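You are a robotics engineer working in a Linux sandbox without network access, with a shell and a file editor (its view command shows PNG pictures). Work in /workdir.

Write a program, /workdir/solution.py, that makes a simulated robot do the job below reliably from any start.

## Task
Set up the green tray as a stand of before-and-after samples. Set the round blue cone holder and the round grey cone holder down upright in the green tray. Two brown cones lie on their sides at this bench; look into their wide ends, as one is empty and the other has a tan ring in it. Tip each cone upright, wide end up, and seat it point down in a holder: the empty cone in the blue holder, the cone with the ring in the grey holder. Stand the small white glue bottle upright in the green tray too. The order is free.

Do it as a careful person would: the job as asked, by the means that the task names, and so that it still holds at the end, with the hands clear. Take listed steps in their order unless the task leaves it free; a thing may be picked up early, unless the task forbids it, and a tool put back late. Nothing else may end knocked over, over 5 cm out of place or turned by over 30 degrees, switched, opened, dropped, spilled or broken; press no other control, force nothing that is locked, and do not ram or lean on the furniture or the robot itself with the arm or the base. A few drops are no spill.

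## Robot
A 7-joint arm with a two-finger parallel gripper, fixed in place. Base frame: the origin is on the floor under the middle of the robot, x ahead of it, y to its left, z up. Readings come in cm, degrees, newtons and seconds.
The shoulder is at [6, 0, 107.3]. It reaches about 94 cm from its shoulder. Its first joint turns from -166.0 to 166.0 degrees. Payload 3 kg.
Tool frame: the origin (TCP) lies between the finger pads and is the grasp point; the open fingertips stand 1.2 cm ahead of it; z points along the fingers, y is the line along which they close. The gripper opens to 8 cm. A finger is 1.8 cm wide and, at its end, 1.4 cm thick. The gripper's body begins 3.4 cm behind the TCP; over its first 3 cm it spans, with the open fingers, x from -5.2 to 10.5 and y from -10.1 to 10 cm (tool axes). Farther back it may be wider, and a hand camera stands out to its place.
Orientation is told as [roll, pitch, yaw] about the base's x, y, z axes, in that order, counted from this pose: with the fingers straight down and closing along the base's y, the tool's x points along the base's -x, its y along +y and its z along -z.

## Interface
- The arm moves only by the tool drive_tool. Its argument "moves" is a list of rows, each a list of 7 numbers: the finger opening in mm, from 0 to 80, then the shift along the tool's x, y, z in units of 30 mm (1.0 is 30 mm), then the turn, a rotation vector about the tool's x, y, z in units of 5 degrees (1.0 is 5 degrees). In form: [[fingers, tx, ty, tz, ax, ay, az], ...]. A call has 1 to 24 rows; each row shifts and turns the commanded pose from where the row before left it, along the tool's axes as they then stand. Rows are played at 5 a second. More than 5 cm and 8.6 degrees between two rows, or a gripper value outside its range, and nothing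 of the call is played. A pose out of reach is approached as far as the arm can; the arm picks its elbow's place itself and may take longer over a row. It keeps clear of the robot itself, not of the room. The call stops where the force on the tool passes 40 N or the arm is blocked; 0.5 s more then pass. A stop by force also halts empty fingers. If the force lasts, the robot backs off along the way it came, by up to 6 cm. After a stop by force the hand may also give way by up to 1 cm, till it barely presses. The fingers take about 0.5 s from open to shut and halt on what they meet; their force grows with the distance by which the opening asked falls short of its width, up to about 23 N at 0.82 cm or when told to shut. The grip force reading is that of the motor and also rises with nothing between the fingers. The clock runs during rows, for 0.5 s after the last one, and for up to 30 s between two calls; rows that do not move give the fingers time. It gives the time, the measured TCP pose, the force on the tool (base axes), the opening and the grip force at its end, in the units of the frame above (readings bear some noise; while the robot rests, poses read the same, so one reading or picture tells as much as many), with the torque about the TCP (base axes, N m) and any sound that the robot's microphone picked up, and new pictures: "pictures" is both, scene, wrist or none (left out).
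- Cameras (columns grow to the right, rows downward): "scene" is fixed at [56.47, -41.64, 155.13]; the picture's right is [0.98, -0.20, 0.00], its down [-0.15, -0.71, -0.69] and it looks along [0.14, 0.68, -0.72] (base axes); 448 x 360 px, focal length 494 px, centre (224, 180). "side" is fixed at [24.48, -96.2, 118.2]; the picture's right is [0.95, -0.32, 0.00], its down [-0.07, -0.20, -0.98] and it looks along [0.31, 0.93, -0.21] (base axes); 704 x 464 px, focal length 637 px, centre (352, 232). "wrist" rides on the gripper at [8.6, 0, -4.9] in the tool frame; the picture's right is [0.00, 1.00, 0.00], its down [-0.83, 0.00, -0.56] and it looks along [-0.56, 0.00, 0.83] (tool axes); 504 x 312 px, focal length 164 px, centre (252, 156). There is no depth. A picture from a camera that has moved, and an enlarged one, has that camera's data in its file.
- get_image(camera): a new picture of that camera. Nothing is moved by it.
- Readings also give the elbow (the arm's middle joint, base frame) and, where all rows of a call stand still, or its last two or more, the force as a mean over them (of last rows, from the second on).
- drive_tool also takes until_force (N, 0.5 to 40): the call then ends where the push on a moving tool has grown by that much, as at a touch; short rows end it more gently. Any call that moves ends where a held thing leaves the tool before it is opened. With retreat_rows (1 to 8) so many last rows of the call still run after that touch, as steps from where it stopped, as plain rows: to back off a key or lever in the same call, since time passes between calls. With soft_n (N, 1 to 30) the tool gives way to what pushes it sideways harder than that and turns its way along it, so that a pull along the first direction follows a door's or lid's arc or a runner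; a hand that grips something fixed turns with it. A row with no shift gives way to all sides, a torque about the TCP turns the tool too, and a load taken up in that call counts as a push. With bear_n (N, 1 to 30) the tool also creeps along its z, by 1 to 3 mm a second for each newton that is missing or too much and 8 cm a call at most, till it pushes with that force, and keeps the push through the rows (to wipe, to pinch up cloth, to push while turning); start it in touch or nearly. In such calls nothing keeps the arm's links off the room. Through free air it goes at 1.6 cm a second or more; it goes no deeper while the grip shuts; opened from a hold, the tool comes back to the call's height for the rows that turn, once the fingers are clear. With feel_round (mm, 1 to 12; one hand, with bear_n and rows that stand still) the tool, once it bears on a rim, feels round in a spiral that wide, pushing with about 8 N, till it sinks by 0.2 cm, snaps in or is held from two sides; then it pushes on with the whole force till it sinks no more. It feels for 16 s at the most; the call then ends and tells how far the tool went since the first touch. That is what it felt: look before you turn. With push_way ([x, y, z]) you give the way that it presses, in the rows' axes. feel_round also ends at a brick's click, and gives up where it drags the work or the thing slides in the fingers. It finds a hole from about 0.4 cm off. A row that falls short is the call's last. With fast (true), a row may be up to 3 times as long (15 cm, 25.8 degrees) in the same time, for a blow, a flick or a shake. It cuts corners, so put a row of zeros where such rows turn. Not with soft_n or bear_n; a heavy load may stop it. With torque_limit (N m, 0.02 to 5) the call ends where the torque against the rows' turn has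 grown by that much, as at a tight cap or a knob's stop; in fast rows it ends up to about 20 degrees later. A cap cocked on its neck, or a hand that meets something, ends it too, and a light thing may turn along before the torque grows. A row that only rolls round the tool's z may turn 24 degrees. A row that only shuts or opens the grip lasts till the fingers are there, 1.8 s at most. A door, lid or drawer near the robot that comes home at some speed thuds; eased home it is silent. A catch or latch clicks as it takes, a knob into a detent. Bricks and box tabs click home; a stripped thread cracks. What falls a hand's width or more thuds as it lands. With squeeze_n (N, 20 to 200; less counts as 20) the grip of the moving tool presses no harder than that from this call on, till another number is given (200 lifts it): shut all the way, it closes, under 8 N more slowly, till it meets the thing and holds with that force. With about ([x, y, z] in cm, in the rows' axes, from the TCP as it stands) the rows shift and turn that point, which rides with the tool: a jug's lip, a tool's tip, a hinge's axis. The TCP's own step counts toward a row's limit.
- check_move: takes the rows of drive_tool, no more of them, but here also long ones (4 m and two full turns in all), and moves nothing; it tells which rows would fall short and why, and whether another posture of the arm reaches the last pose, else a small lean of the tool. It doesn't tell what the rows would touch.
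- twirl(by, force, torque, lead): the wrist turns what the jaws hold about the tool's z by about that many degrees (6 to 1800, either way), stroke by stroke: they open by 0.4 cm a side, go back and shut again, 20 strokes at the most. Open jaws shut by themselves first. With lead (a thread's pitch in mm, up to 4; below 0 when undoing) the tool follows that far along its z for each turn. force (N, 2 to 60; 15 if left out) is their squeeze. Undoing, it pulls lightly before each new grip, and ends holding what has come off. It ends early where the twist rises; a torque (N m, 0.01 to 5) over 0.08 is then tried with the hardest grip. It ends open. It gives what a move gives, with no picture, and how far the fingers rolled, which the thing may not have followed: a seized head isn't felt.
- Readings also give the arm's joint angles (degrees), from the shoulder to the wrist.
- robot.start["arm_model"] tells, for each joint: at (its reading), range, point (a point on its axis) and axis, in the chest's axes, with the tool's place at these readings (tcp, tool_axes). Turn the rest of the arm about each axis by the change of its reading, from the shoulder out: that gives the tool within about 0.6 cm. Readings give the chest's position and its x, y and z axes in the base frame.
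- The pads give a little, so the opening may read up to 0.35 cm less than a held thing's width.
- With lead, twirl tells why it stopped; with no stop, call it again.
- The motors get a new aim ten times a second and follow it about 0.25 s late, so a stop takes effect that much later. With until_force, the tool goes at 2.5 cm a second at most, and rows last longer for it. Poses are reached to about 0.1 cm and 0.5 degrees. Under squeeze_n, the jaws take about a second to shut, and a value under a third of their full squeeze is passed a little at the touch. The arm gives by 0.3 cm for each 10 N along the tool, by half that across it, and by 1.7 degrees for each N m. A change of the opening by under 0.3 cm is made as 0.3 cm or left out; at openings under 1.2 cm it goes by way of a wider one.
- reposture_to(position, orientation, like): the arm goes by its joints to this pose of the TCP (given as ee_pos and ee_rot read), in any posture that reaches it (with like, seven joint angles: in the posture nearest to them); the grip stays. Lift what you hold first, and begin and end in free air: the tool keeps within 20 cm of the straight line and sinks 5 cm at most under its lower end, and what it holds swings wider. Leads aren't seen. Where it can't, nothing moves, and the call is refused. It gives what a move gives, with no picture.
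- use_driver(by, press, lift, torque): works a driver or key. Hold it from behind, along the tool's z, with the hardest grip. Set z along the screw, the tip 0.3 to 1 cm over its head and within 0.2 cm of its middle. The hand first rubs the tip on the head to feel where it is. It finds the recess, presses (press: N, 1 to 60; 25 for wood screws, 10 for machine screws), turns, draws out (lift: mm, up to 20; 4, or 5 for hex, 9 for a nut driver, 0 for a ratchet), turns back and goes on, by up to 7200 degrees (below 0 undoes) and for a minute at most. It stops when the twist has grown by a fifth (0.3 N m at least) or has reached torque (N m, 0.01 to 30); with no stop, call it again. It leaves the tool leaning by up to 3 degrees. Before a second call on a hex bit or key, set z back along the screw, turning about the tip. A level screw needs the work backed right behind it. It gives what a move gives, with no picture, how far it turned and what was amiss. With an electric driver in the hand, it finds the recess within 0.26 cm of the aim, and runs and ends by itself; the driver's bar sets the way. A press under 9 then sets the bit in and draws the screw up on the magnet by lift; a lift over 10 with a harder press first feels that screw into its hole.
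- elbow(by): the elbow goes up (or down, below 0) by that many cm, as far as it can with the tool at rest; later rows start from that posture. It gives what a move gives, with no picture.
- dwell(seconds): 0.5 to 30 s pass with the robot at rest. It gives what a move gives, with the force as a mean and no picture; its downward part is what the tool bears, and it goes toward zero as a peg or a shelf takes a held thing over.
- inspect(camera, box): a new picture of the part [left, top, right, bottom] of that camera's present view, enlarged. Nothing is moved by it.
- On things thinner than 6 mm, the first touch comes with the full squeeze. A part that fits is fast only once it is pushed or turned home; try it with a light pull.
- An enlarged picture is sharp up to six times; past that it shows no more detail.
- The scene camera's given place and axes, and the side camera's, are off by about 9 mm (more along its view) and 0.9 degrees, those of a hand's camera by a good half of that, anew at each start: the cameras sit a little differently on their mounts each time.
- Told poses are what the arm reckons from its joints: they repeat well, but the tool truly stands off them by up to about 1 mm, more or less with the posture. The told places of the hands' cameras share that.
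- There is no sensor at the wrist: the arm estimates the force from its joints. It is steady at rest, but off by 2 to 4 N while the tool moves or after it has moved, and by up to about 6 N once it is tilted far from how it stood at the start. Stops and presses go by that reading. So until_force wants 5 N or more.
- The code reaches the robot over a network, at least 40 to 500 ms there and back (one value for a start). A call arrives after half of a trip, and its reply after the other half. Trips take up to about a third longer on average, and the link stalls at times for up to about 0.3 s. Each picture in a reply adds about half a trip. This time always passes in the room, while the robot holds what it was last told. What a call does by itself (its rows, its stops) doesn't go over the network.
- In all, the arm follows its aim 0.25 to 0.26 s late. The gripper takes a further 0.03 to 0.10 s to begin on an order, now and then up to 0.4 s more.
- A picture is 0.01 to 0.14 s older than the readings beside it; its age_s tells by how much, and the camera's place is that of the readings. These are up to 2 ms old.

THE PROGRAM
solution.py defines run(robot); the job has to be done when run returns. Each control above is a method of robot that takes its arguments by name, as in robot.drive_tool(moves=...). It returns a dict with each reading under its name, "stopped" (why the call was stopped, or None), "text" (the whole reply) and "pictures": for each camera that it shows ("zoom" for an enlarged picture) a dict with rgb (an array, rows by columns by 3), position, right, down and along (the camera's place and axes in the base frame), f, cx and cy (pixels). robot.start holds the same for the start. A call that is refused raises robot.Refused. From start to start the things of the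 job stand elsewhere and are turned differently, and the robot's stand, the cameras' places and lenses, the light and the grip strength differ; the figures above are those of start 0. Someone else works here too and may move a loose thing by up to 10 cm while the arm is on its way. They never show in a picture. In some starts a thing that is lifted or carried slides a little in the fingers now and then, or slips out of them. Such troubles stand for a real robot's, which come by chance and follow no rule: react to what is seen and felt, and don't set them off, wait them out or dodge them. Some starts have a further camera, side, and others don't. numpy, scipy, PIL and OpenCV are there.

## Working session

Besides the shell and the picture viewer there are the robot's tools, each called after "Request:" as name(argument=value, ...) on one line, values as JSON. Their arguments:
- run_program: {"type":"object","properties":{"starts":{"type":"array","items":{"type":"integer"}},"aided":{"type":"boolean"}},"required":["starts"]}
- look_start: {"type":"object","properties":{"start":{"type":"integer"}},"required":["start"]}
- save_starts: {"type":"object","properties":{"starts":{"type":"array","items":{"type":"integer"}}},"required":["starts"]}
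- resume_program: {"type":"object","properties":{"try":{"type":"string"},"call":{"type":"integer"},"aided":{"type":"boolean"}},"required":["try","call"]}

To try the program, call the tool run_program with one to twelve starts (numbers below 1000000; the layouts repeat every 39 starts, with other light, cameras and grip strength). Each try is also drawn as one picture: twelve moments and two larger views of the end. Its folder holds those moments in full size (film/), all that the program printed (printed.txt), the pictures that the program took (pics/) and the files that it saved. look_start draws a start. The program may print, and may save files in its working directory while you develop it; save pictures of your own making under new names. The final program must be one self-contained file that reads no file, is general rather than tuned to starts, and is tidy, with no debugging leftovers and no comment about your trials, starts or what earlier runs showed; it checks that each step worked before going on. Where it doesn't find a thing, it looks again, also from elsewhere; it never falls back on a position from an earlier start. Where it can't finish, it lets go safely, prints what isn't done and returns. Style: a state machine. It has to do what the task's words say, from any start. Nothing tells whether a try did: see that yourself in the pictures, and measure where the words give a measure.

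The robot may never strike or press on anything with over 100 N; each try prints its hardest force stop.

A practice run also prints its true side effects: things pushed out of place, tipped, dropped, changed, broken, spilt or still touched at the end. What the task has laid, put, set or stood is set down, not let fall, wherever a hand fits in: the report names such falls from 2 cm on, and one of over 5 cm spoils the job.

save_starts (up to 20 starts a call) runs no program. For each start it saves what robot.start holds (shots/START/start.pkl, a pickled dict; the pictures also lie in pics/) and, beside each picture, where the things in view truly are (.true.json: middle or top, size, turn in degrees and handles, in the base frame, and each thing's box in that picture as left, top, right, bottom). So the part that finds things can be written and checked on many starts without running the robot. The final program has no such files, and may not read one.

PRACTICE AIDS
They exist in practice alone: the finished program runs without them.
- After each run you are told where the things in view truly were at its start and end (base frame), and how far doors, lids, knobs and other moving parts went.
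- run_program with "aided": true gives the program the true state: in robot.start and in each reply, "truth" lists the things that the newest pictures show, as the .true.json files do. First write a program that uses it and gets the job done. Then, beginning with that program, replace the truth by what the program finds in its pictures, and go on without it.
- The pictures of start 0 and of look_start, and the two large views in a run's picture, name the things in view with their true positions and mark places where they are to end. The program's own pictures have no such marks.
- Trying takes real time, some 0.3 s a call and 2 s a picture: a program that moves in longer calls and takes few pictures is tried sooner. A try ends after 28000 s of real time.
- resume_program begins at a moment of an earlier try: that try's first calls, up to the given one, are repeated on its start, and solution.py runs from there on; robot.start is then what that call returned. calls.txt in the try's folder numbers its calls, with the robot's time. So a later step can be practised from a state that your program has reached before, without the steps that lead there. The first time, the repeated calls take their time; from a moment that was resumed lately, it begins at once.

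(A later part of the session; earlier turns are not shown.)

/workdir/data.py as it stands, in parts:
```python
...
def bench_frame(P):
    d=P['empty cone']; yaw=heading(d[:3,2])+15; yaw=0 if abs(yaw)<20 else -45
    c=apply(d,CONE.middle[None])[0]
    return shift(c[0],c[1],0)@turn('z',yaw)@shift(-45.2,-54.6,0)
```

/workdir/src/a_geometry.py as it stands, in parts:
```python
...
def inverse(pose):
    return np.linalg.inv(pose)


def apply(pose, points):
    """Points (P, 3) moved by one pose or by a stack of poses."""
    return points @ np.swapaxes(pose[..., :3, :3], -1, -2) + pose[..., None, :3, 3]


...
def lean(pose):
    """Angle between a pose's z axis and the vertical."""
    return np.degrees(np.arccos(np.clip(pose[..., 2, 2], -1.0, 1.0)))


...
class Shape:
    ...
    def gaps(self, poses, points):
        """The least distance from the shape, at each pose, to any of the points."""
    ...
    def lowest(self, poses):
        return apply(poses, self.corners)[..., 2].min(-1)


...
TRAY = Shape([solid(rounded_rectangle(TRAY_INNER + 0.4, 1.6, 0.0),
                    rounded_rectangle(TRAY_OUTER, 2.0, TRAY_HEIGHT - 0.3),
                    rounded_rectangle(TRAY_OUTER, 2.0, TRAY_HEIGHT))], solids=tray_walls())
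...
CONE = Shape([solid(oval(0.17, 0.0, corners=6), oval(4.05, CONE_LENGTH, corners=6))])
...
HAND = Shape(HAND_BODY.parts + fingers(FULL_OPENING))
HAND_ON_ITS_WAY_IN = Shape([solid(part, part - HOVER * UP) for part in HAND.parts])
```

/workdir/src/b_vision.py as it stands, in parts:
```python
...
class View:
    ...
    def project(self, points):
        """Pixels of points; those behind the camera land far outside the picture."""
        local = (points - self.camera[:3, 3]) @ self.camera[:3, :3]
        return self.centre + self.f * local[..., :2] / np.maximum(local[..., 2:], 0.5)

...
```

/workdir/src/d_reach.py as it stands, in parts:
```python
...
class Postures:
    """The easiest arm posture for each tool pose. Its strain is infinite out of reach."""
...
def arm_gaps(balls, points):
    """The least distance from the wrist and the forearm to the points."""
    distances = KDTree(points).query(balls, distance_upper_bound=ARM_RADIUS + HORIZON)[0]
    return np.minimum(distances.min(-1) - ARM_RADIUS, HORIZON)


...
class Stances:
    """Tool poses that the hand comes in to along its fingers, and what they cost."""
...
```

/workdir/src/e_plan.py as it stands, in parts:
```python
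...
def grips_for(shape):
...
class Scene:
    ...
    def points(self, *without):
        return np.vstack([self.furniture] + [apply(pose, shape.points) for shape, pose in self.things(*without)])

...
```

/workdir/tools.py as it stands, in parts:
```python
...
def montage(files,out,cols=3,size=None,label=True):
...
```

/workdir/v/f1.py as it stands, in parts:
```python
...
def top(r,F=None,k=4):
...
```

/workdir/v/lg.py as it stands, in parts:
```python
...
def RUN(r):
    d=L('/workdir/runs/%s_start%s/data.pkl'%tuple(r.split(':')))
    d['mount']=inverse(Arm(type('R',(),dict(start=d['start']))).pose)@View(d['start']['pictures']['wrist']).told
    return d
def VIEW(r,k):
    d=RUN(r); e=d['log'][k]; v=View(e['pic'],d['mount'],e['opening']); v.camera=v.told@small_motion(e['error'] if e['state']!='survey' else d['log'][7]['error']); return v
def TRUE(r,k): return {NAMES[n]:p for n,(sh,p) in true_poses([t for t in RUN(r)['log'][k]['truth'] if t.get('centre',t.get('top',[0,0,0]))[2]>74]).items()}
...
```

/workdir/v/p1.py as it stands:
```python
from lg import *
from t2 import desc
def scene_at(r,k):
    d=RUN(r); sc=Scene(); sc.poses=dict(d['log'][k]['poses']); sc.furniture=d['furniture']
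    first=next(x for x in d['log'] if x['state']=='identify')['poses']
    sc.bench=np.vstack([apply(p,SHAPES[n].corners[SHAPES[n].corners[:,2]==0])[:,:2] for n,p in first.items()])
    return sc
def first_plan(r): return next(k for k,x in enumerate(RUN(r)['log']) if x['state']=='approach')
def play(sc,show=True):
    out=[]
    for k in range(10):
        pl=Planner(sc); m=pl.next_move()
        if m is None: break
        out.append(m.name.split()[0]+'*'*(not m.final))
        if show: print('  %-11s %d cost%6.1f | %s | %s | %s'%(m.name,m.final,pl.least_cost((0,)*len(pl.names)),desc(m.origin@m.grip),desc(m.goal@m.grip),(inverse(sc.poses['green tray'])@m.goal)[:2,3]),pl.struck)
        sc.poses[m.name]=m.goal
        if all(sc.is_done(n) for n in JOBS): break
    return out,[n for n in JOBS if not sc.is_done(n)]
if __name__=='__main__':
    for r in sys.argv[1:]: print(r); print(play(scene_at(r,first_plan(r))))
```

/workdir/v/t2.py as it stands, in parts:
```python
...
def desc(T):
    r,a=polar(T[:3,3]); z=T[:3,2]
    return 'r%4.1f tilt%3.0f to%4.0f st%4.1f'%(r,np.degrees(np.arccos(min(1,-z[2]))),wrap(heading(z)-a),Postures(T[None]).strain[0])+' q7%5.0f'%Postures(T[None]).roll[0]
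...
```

```bash
cd /workdir/v; export OMP_NUM_THREADS=1; cat > p2.py <<'E'
from p1 import *
for r in sys.argv[1:]:
    sc=scene_at(r,first_plan(r)); G=grips_for(CONE); pose=sc.poses['ring cone']; tools=pose@G.poses
    S=Stances(tools,75.4,sc.points('ring cone'),G.cost); tray=apply(sc.poses['green tray'],TRAY.points)
    print(r)
    for k in range(len(tools)):
        for c in range(6):
            T=tools[k,c]
            if HAND.lowest(T)<75.6 or lean(T)<120: continue
            P=Postures(T[None])
            print(k,c,desc(T),'gripcost %.1f cost %.1f | low %.1f tray %.1f furn %.1f arm %.1f'%(G.cost[k,c],S.cost[k,c],HAND.lowest(T)-75.4,HAND_ON_ITS_WAY_IN.gaps(T[None],tray)[0],HAND_ON_ITS_WAY_IN.gaps(T[None],sc.furniture)[0],arm_gaps(P.balls,sc.points('ring cone'))[0]))
E
python p2.py 018:27 018:10 | cut -c1-150
```

```text
018:27
0 4 r62.8 tilt 51 to  24 st 2.9 q7   67 gripcost 0.4 cost inf | low 0.7 tray -2.2 furn 3.0 arm 3.0
0 5 r62.6 tilt 51 to  -7 st 4.7 q7  -77 gripcost 0.4 cost 13.6 | low 0.7 tray 2.1 furn 3.0 arm 3.0
2 4 r62.8 tilt 45 to  31 st 2.3 q7   84 gripcost 0.1 cost inf | low 0.7 tray -1.8 furn 3.0 arm 3.0
2 5 r62.6 tilt 45 to -14 st 3.1 q7  -77 gripcost 0.1 cost 6.6 | low 0.7 tray 2.3 furn 3.0 arm 3.0
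3 4 r62.8 tilt 45 to  31 st 2.1 q7 -100 gripcost 0.1 cost inf | low 0.7 tray -1.8 furn 3.0 arm 3.0
3 5 r62.6 tilt 45 to -14 st 3.3 q7  -25 gripcost 0.1 cost 10.7 | low 0.7 tray 2.0 furn 3.0 arm 1.6
4 4 r62.8 tilt 39 to  40 st 1.8 q7  102 gripcost 0.0 cost inf | low 0.7 tray -1.3 furn 3.0 arm 3.0
4 5 r62.7 tilt 39 to -23 st 2.2 q7 -100 gripcost 0.0 cost 7.1 | low 0.7 tray 2.1 furn 2.5 arm 3.0
5 4 r62.8 tilt 39 to  40 st 2.2 q7  -77 gripcost 0.0 cost inf | low 0.7 tray -1.3 furn 3.0 arm 3.0
5 5 r62.7 tilt 39 to -23 st 1.1 q7  -48 gripcost 0.0 cost inf | low 0.7 tray 2.1 furn 2.4 arm -3.7
6 4 r62.9 tilt 34 to  50 st 3.2 q7 -192 gripcost 0.1 cost inf | low 0.7 tray -1.0 furn 3.0 arm 3.0
6 5 r62.7 tilt 34 to -33 st 1.6 q7 -123 gripcost 0.1 cost 5.2 | low 0.7 tray 2.1 furn 1.0 arm 2.6
7 4 r62.9 tilt 34 to  50 st 0.8 q7  -59 gripcost 0.1 cost inf | low 0.7 tray -0.9 furn 3.0 arm 3.0
7 5 r62.7 tilt 34 to -33 st 1.8 q7   56 gripcost 0.1 cost 5.0 | low 0.7 tray 2.2 furn 1.1 arm 2.3
8 4 r62.9 tilt 31 to  62 st 2.7 q7 -197 gripcost 0.4 cost inf | low 0.7 tray -0.8 furn 3.0 arm 3.0
8 5 r62.7 tilt 31 to -45 st 0.9 q7 -140 gripcost 0.4 cost inf | low 0.7 tray 2.1 furn -0.2 arm -1.7
9 4 r62.9 tilt 31 to  62 st 0.5 q7  -48 gripcost 0.4 cost inf | low 0.7 tray -0.8 furn 3.0 arm 3.0
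9 5 r62.7 tilt 31 to -45 st 0.9 q7   44 gripcost 0.4 cost inf | low 0.7 tray 2.1 furn 0.2 arm -2.0
10 4 r62.9 tilt 29 to  75 st 2.3 q7 -197 gripcost 0.8 cost inf | low 0.8 tray -0.7 furn 3.0 arm 3.0
10 5 r62.7 tilt 29 to -58 st 0.6 q7 -151 gripcost 0.8 cost inf | low 0.8 tray 2.3 furn -1.5 arm -3.6
11 4 r62.9 tilt 29 to  75 st 0.4 q7  -36 gripcost 0.8 cost inf | low 0.8 tray -0.6 furn 3.0 arm 3.0
11 5 r62.7 tilt 29 to -58 st 0.6 q7   33 gripcost 0.8 cost inf | low 0.8 tray 2.3 furn -0.3 arm -5.0
12 4 r63.0 tilt 28 to  94 st 1.8 q7 -197 gripcost 1.6 cost inf | low 0.8 tray -0.7 furn 3.0 arm 3.0
12 5 r62.8 tilt 28 to -77 st 0.5 q7 -157 gripcost 1.6 cost inf | low 0.8 tray 2.1 furn -2.3 arm -4.5
13 4 r63.0 tilt 28 to  94 st 0.2 q7  -31 gripcost 1.6 cost inf | low 0.8 tray -0.7 furn 3.0 arm 3.0
13 5 r62.8 tilt 28 to -77 st 0.4 q7   21 gripcost 1.6 cost inf | low 0.8 tray 2.3 furn -1.8 arm -3.5
018:10
0 4 r76.1 tilt 51 to  19 st 1.5 q7 -123 gripcost 0.4 cost inf | low 0.7 tray -2.2 furn 3.0 arm 1.2
0 5 r76.0 tilt 51 to -12 st 2.6 q7 -192 gripcost 0.4 cost inf | low 0.7 tray 2.3 furn 3.0 arm -0.4
2 4 r76.1 tilt 45 to  26 st 2.9 q7 -169 gripcost 0.1 cost inf | low 0.7 tray -1.8 furn 3.0 arm 3.0
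2 5 r76.1 tilt 45 to -19 st 1.6 q7 -111 gripcost 0.1 cost 7.6 | low 0.7 tray 2.1 furn 1.4 arm 1.4
3 4 r76.1 tilt 45 to  26 st 2.0 q7  -65 gripcost 0.1 cost inf | low 0.7 tray -1.8 furn 3.0 arm 3.0
3 5 r76.1 tilt 45 to -19 st 1.4 q7  -42 gripcost 0.1 cost inf | low 0.7 tray 2.0 furn 1.3 arm -4.6
4 4 r76.2 tilt 39 to  34 st 2.6 q7 -192 gripcost 0.0 cost inf | low 0.7 tray -1.3 furn 3.0 arm 3.0
4 5 r76.1 tilt 39 to -28 st 0.9 q7 -134 gripcost 0.0 cost inf | low 0.7 tray 2.1 furn 0.1 arm -1.0
5 4 r76.2 tilt 39 to  34 st 0.8 q7  -48 gripcost 0.0 cost inf | low 0.7 tray -1.3 furn 3.0 arm 3.0
5 5 r76.1 tilt 39 to -28 st 0.9 q7   44 gripcost 0.0 cost inf | low 0.7 tray 2.1 furn 0.7 arm -1.3
6 4 r76.2 tilt 34 to  45 st 2.0 q7 -197 gripcost 0.1 cost inf | low 0.7 tray -0.9 furn 3.0 arm 3.0
6 5 r76.1 tilt 34 to -39 st 0.6 q7 -151 gripcost 0.1 cost inf | low 0.7 tray 2.1 furn -0.5 arm -2.7
7 4 r76.2 tilt 34 to  45 st 0.5 q7  -36 gripcost 0.1 cost inf | low 0.7 tray -0.8 furn 3.0 arm 3.0
7 5 r76.1 tilt 34 to -39 st 0.6 q7   27 gripcost 0.1 cost inf | low 0.7 tray 2.1 furn 0.1 arm -5.0
8 4 r76.2 tilt 31 to  56 st 1.5 q7 -197 gripcost 0.4 cost inf | low 0.7 tray -0.8 furn 3.0 arm 3.0
8 5 r76.1 tilt 31 to -50 st 0.5 q7 -157 gripcost 0.4 cost inf | low 0.7 tray 2.1 furn -1.0 arm -4.5
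9 4 r76.2 tilt 31 to  56 st 0.3 q7  -25 gripcost 0.4 cost inf | low 0.7 tray -0.8 furn 3.0 arm 3.0
9 5 r76.1 tilt 31 to -50 st 0.4 q7   21 gripcost 0.4 cost inf | low 0.7 tray 2.1 furn -0.2 arm -2.8
10 4 r76.3 tilt 29 to  70 st 1.1 q7 -197 gripcost 0.8 cost inf | low 0.8 tray -0.7 furn 3.0 arm 3.0
10 5 r76.2 tilt 29 to -64 st 0.4 q7 -163 gripcost 0.8 cost inf | low 0.8 tray 2.3 furn -1.5 arm -4.6
11 4 r76.3 tilt 29 to  70 st 0.3 q7  -19 gripcost 0.8 cost inf | low 0.8 tray -0.6 furn 3.0 arm 3.0
11 5 r76.2 tilt 29 to -64 st 0.3 q7   15 gripcost 0.8 cost inf | low 0.8 tray 2.3 furn -0.4 arm -4.5
12 4 r76.3 tilt 28 to  89 st 0.8 q7 -192 gripcost 1.6 cost inf | low 0.8 tray -0.7 furn 3.0 arm 3.0
12 5 r76.2 tilt 28 to -82 st 0.3 q7 -169 gripcost 1.6 cost inf | low 0.8 tray 2.1 furn -1.8 arm -1.3
13 4 r76.3 tilt 28 to  89 st 0.2 q7  -13 gripcost 1.6 cost inf | low 0.8 tray -0.7 furn 3.0 arm 3.0
13 5 r76.2 tilt 28 to -82 st 0.3 q7   10 gripcost 1.6 cost inf | low 0.8 tray 2.3 furn -0.7 arm -1.7
```

```bash
cd /workdir/v; export OMP_NUM_THREADS=1; cat > f4.py <<'E'
from f1 import *
def side(r,F=None,k=4):
    d=RUN(r); T={}
    for j in range(7): T.update(TRUE(r,j))
    B=inverse(bench_frame(T)); F=d['furniture'] if F is None else F; P=apply(B,F)
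    im=np.full((55*k,140*k,3),255,np.uint8); px=lambda p:(int((p[0]+45)*k),int((125-p[2])*k))
    for p in P[np.argsort(-P[:,1])]:
        h=np.clip((p[1]-50)/50,0,1); cv2.circle(im,px(p),2,(int(255*(1-h)),int(200*(1-abs(2*h-1))),int(255*h)),-1)
    cv2.rectangle(im,px((-25.7,0,75)),px((-2.7,0,90)),(0,0,0)); return im
if __name__=='__main__':
  ims=[]
  for r in ('018:10','018:27','018:7'): ims.append(np.vstack([top(r),side(r)]))
  for r,k in (('018:27',0),('018:27',1),('018:27',2)):
    F=RUN(r)['furniture']; v=VIEW(r,k); im=(255*(v.rgb[:,:,::-1]/255.)**0.6).astype(np.uint8)
    for u in v.project(F[F[:,2]>92]).astype(int):
        if abs(u).max()<2000: cv2.circle(im,tuple(u),0,(0,255,255),-1)
    ims.append(im)
  montage(ims,'/workdir/pics/m.png',3)
E
python f4.py
```

```text
(no output)
```

View /workdir/pics/m.png

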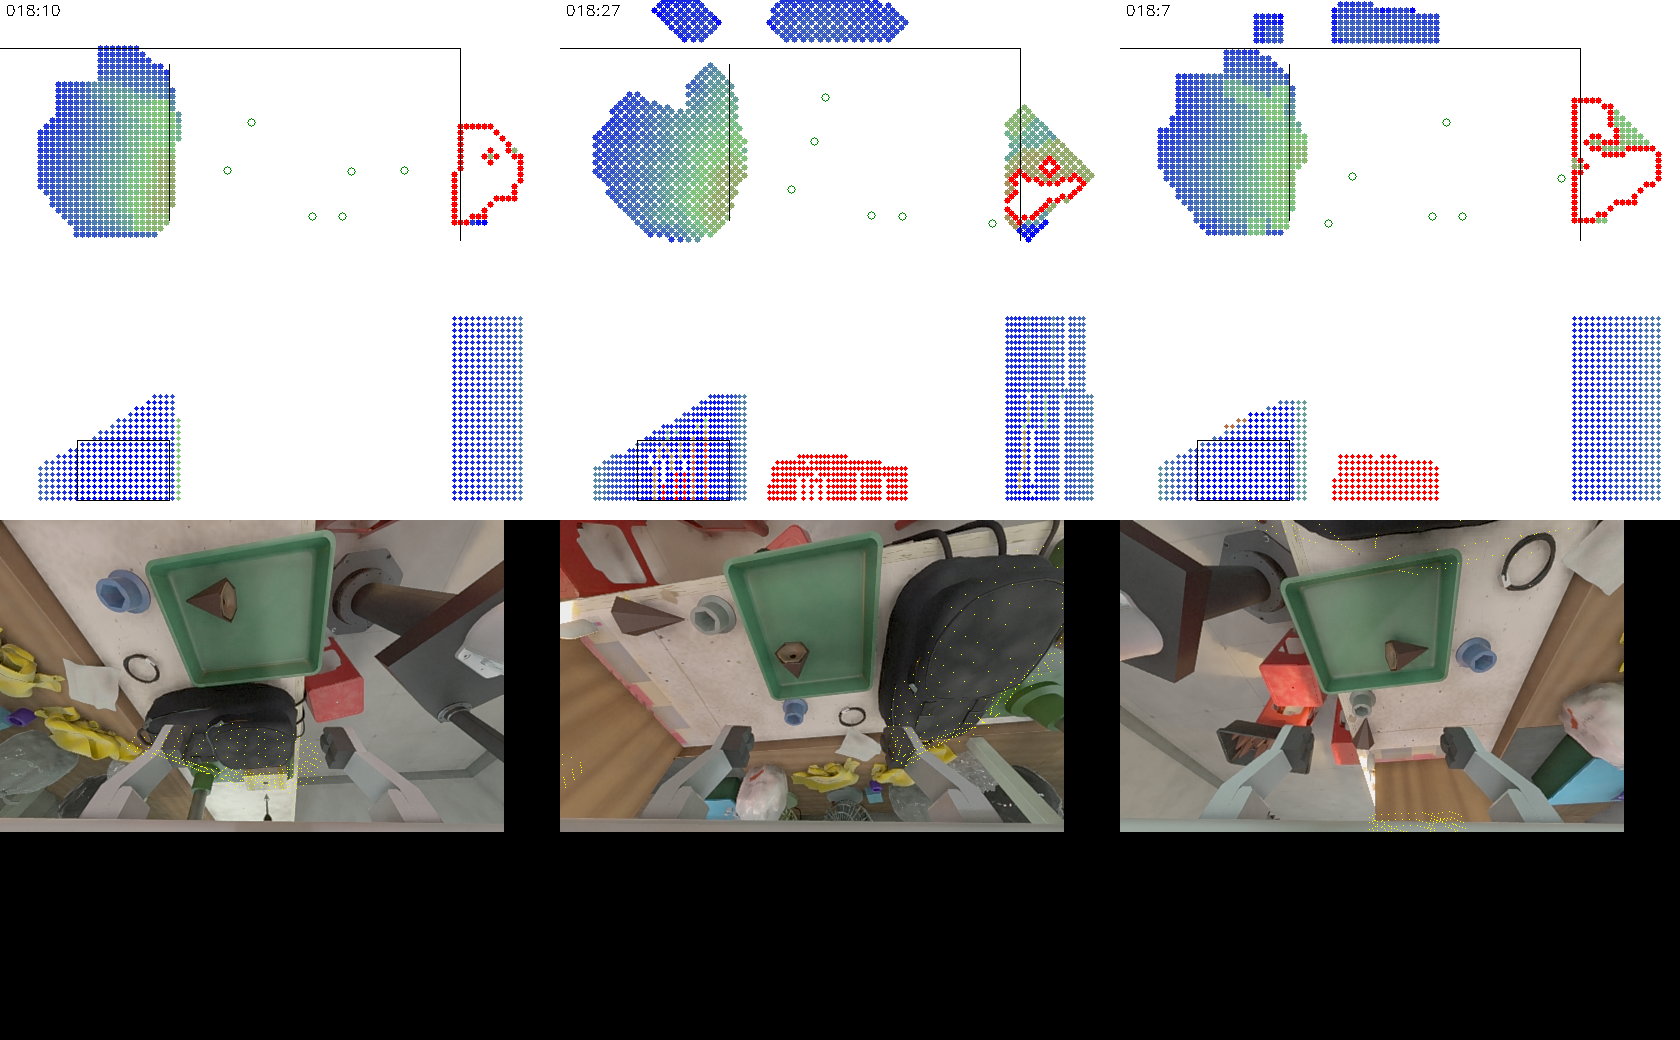

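```bash
cd /workdir; ls; ls src v exp; wc -l src/*; cat mk.sh; cat src/c_find.py
```

```text
data.py
dev.py
ed.py
exp
mk.sh
mkr.sh
pics
runs
shots
solution.py
src
start0
tools.py
v
exp:
aided1.py
base.py
cal.py
devlog.py
e1.py
e2.py
e3.py
e4.py
e5.py
resume.py
x1.py

src:
a_geometry.py
b_vision.py
c_find.py
d_reach.py
e_plan.py
f_arm.py
g_eyes.py
h_job.py

v:
a.png
all.sh
b.png
c1.py
c2.py
c3.py
c4.py
c5.py
c6.py
c7.py
e1.pkl
e1.py
e2.py
ev.sh
f1.py
f2.py
f3.py
f4.py
found39.pkl
found40.pkl
found41.pkl
found42.pkl
found43.pkl
found44.pkl
found45.pkl
found46.pkl
found47.pkl
found48.pkl
found49.pkl
found50.pkl
found53.pkl
found56.pkl
found61.pkl
found63.pkl
found64.pkl
found66.pkl
found68.pkl
found69.pkl
found70.pkl
found73.pkl
found78.pkl
found84.pkl
g1.py
g2.py
g3.py
lg.py
m1.py
o1.txt
o2.txt
p1.py
p2.py
p3.py
s1.py
scenes0.png
scenes1.png
scenes2.png
scenes3.png
show.sh
sides.png
t1.py
t2.py
t3.py
  249 src/a_geometry.py
  254 src/b_vision.py
  114 src/c_find.py
  201 src/d_reach.py
  315 src/e_plan.py
   87 src/f_arm.py
  104 src/g_eyes.py
  327 src/h_job.py
 1651 total
cd /workdir
if [ "$1" = final ]; then cat src/[a-z]_*.py > solution.py; else cat src/[a-z]_*.py exp/devlog.py > solution.py; fi
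python -m pyflakes solution.py 2>/dev/null | grep -v "redefinition of unused 'run'"; python -c "import ast;ast.parse(open('solution.py').read())"


# ---------------------------------------------------------------- finding things

def resting(shape, tilt, turns, roll=0.0):
    """Poses of a shape tilted on the level z = 0, with its middle over the origin."""
    tilted = turn("x", tilt) @ turn("z", roll) @ shift(*-shape.middle)
    return turn("z", turns) @ shift(z=-shape.lowest(tilted)) @ tilted


ALL_ROUND = np.arange(0.0, 360.0, 10.0)
AS_FOUND = {HOLDER: resting(HOLDER, 0.0, [0.0, 20.0, 40.0]),
            CONE: resting(CONE, 90.0 - CONE_SLOPE, ALL_ROUND),
            BOTTLE: resting(BOTTLE, 0.0, [0.0, 45.0, 90.0, 135.0])}
TOPPLED = {HOLDER: resting(HOLDER, 105.0, ALL_ROUND),
           CONE: resting(CONE, 180.0, ALL_ROUND[:6]),
           BOTTLE: resting(BOTTLE, 90.0, ALL_ROUND)}


def bench_grid(step, z):
    """A square grid of points round the robot, as rows and columns."""
    ticks = np.arange(-110.0, 110.0, step)
    return np.stack(np.broadcast_arrays(ticks[:, None], ticks[None], z), -1)


def rough_tray(views):
    """The tray's pose from the largest green patch, or None if that is too small."""
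    points = bench_grid(1.0, BENCH_Z + TRAY_HEIGHT - 1.0)
    green = (mean_likeness(views, GREEN, points)[0] > 0.4) & (polar(points)[0] < 100)
    labels = ndimage.label(ndimage.binary_opening(ndimage.binary_closing(green), iterations=2))[0]
    areas = np.bincount(labels.ravel(), minlength=2)[1:]
    if areas.max() < TRAY_OUTER.prod():
        return None
    middle, sides, angle = cv2.minAreaRect(points[labels == areas.argmax() + 1][:, :2].astype(np.float32))
    return shift(*middle, BENCH_Z) @ turn("z", angle + 90.0 * (sides[0] > sides[1]))


def rough_poses(shape, colour, rests, views, tiles, floor):
    """The best matches of a shape's outline and colour, within square tiles of 6 cm."""
    offsets = box(*[np.arange(-3.0, 3.0, 0.4)] * 2, [0.0])
    height = apply(rests[0], shape.middle[None])[0] * UP
    core, surround = oval(0.12 * shape.radius, 0.0, corners=5), oval(1.1 * shape.radius, 0.0, corners=8)
    matches = []
    for tile in tiles:
        spots = tile + offsets
        spots[:, 2] = floor(spots)
        likeness = mean_likeness(views, colour, spots[:, None] + height + core)[0].mean(1)
        if shape in BORDER_COLOURS:
            likeness -= mean_likeness(views, colour, spots[:, None] + height + surround)[0].mean(1) ** 2
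        spots, likeness = spots[likeness > 0.4], likeness[likeness > 0.4]
        seeing = [view for view in views if view.frames(view.project(spots + height)).any()]
        for rest in rests if seeing else []:
            pose, edge, seen = shift(*spots[0]) @ rest, 0.0, 0.0
            for view in seeing:
                scale = view.scale(spots[0] + height)
                points, normals = outline(view, shape, pose, 0.7 * scale)
                pixels = view.project(apply(pose, points) + (spots - spots[0])[:, None])
                across = np.round(heading(normals) / 22.5).astype(int) % 8
                edges = view.edge_map(int(np.clip(0.28 * scale, 1, 4)))[(across, *view.cells(pixels))]
                framed = view.frames(pixels)
                edge, seen = edge + (edges * framed).mean(1), seen + framed.mean(1)
            score = edge / (seen + 0.3) * likeness ** 0.3
            matches.append((score.max(), shift(*spots[score.argmax()]) @ rest))
    return [pose for _, pose in sorted(matches, key=lambda match: -match[0])]


def colour_share(shape, colour, pose, views, blockers):
    """How much of what shows of a shape has its colour."""
    inner = apply(pose, shape.middle + 0.6 * (shape.points[::4] - shape.middle))
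    likeness, count = mean_likeness(views, colour, inner, blockers)
    return likeness[count > 0].mean() if count.any() else 0.0


def search(shape, colour, rests, views, tiles, floor, blockers, tries=6):
    """Good fits of a shape at different places in the tiles, the best first."""
    tried, fits = [], []
    for pose in rough_poses(shape, colour, rests, views, tiles, floor):
        middle = apply(pose, shape.middle[None])
        if (sum(np.linalg.norm(middle - other) < 4.0 for other in tried) >= 2
                or any(other.gaps(there[None], middle)[0] < 1.0 for other, there in blockers)):
            continue
        tried.append(middle)
        fit = refine(shape, pose, views, blockers)
        fit.support *= min(1.0, 2.0 * colour_share(shape, colour, fit.pose, views, blockers))
        fits.append(fit)
        if len(tried) == tries:
            break
    distinct = []
    for fit in sorted(fits, key=lambda fit: -fit.support):
        middles = [apply(other.pose, shape.middle[None]) for other in (fit, *distinct)]
        if fit.share > 0.5 and all(np.linalg.norm(middles[0] - other) > 4.0 for other in middles[1:]):
            distinct.append(fit)
    return distinct


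def find_furniture(views, blockers):
    """Points round the wooden walls and the black bulk that rise from the bench, a cell wide of them."""
    step, levels = 1.5, BENCH_Z + np.arange(0.5, 46.0, 1.5)
    heights = np.zeros(bench_grid(step, 0.0).shape[:2])
    for colour, widest in ((WOOD, 0.5), (BLACK, 6.5)):
        feet = bench_grid(step, BENCH_Z + widest)
        taken = np.abs(polar(feet)[0] - 75.0) < 33.0
        shown = np.array([view.shows(feet[taken], blockers) for view in views])
        alike = np.array([view.likeness(colour, feet[taken]) > 0.15 for view in views])
        taken[taken] = (shown.sum(0) > 1) & (alike | ~shown).all(0)
        taken = ndimage.binary_opening(ndimage.binary_closing(taken), np.ones((3, 3)))
        columns = feet[taken][:, None] * (1 - UP) + np.maximum(levels, BENCH_Z + widest)[:, None] * UP
        likeness, count = mean_likeness(views, colour, columns)
        filled = np.logical_and.accumulate((likeness > 0.45) | (count == 0), axis=1)
        heights[taken] = np.maximum(heights[taken], filled.sum(1))
    heights = ndimage.maximum_filter(heights, 3)
    filled = np.arange(len(levels)) < heights[..., None]
    row, column, level = np.nonzero(filled & ~ndimage.binary_erosion(filled, border_value=1))
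    return bench_grid(step, 0.0)[row, column] + levels[level, None] * UP
```

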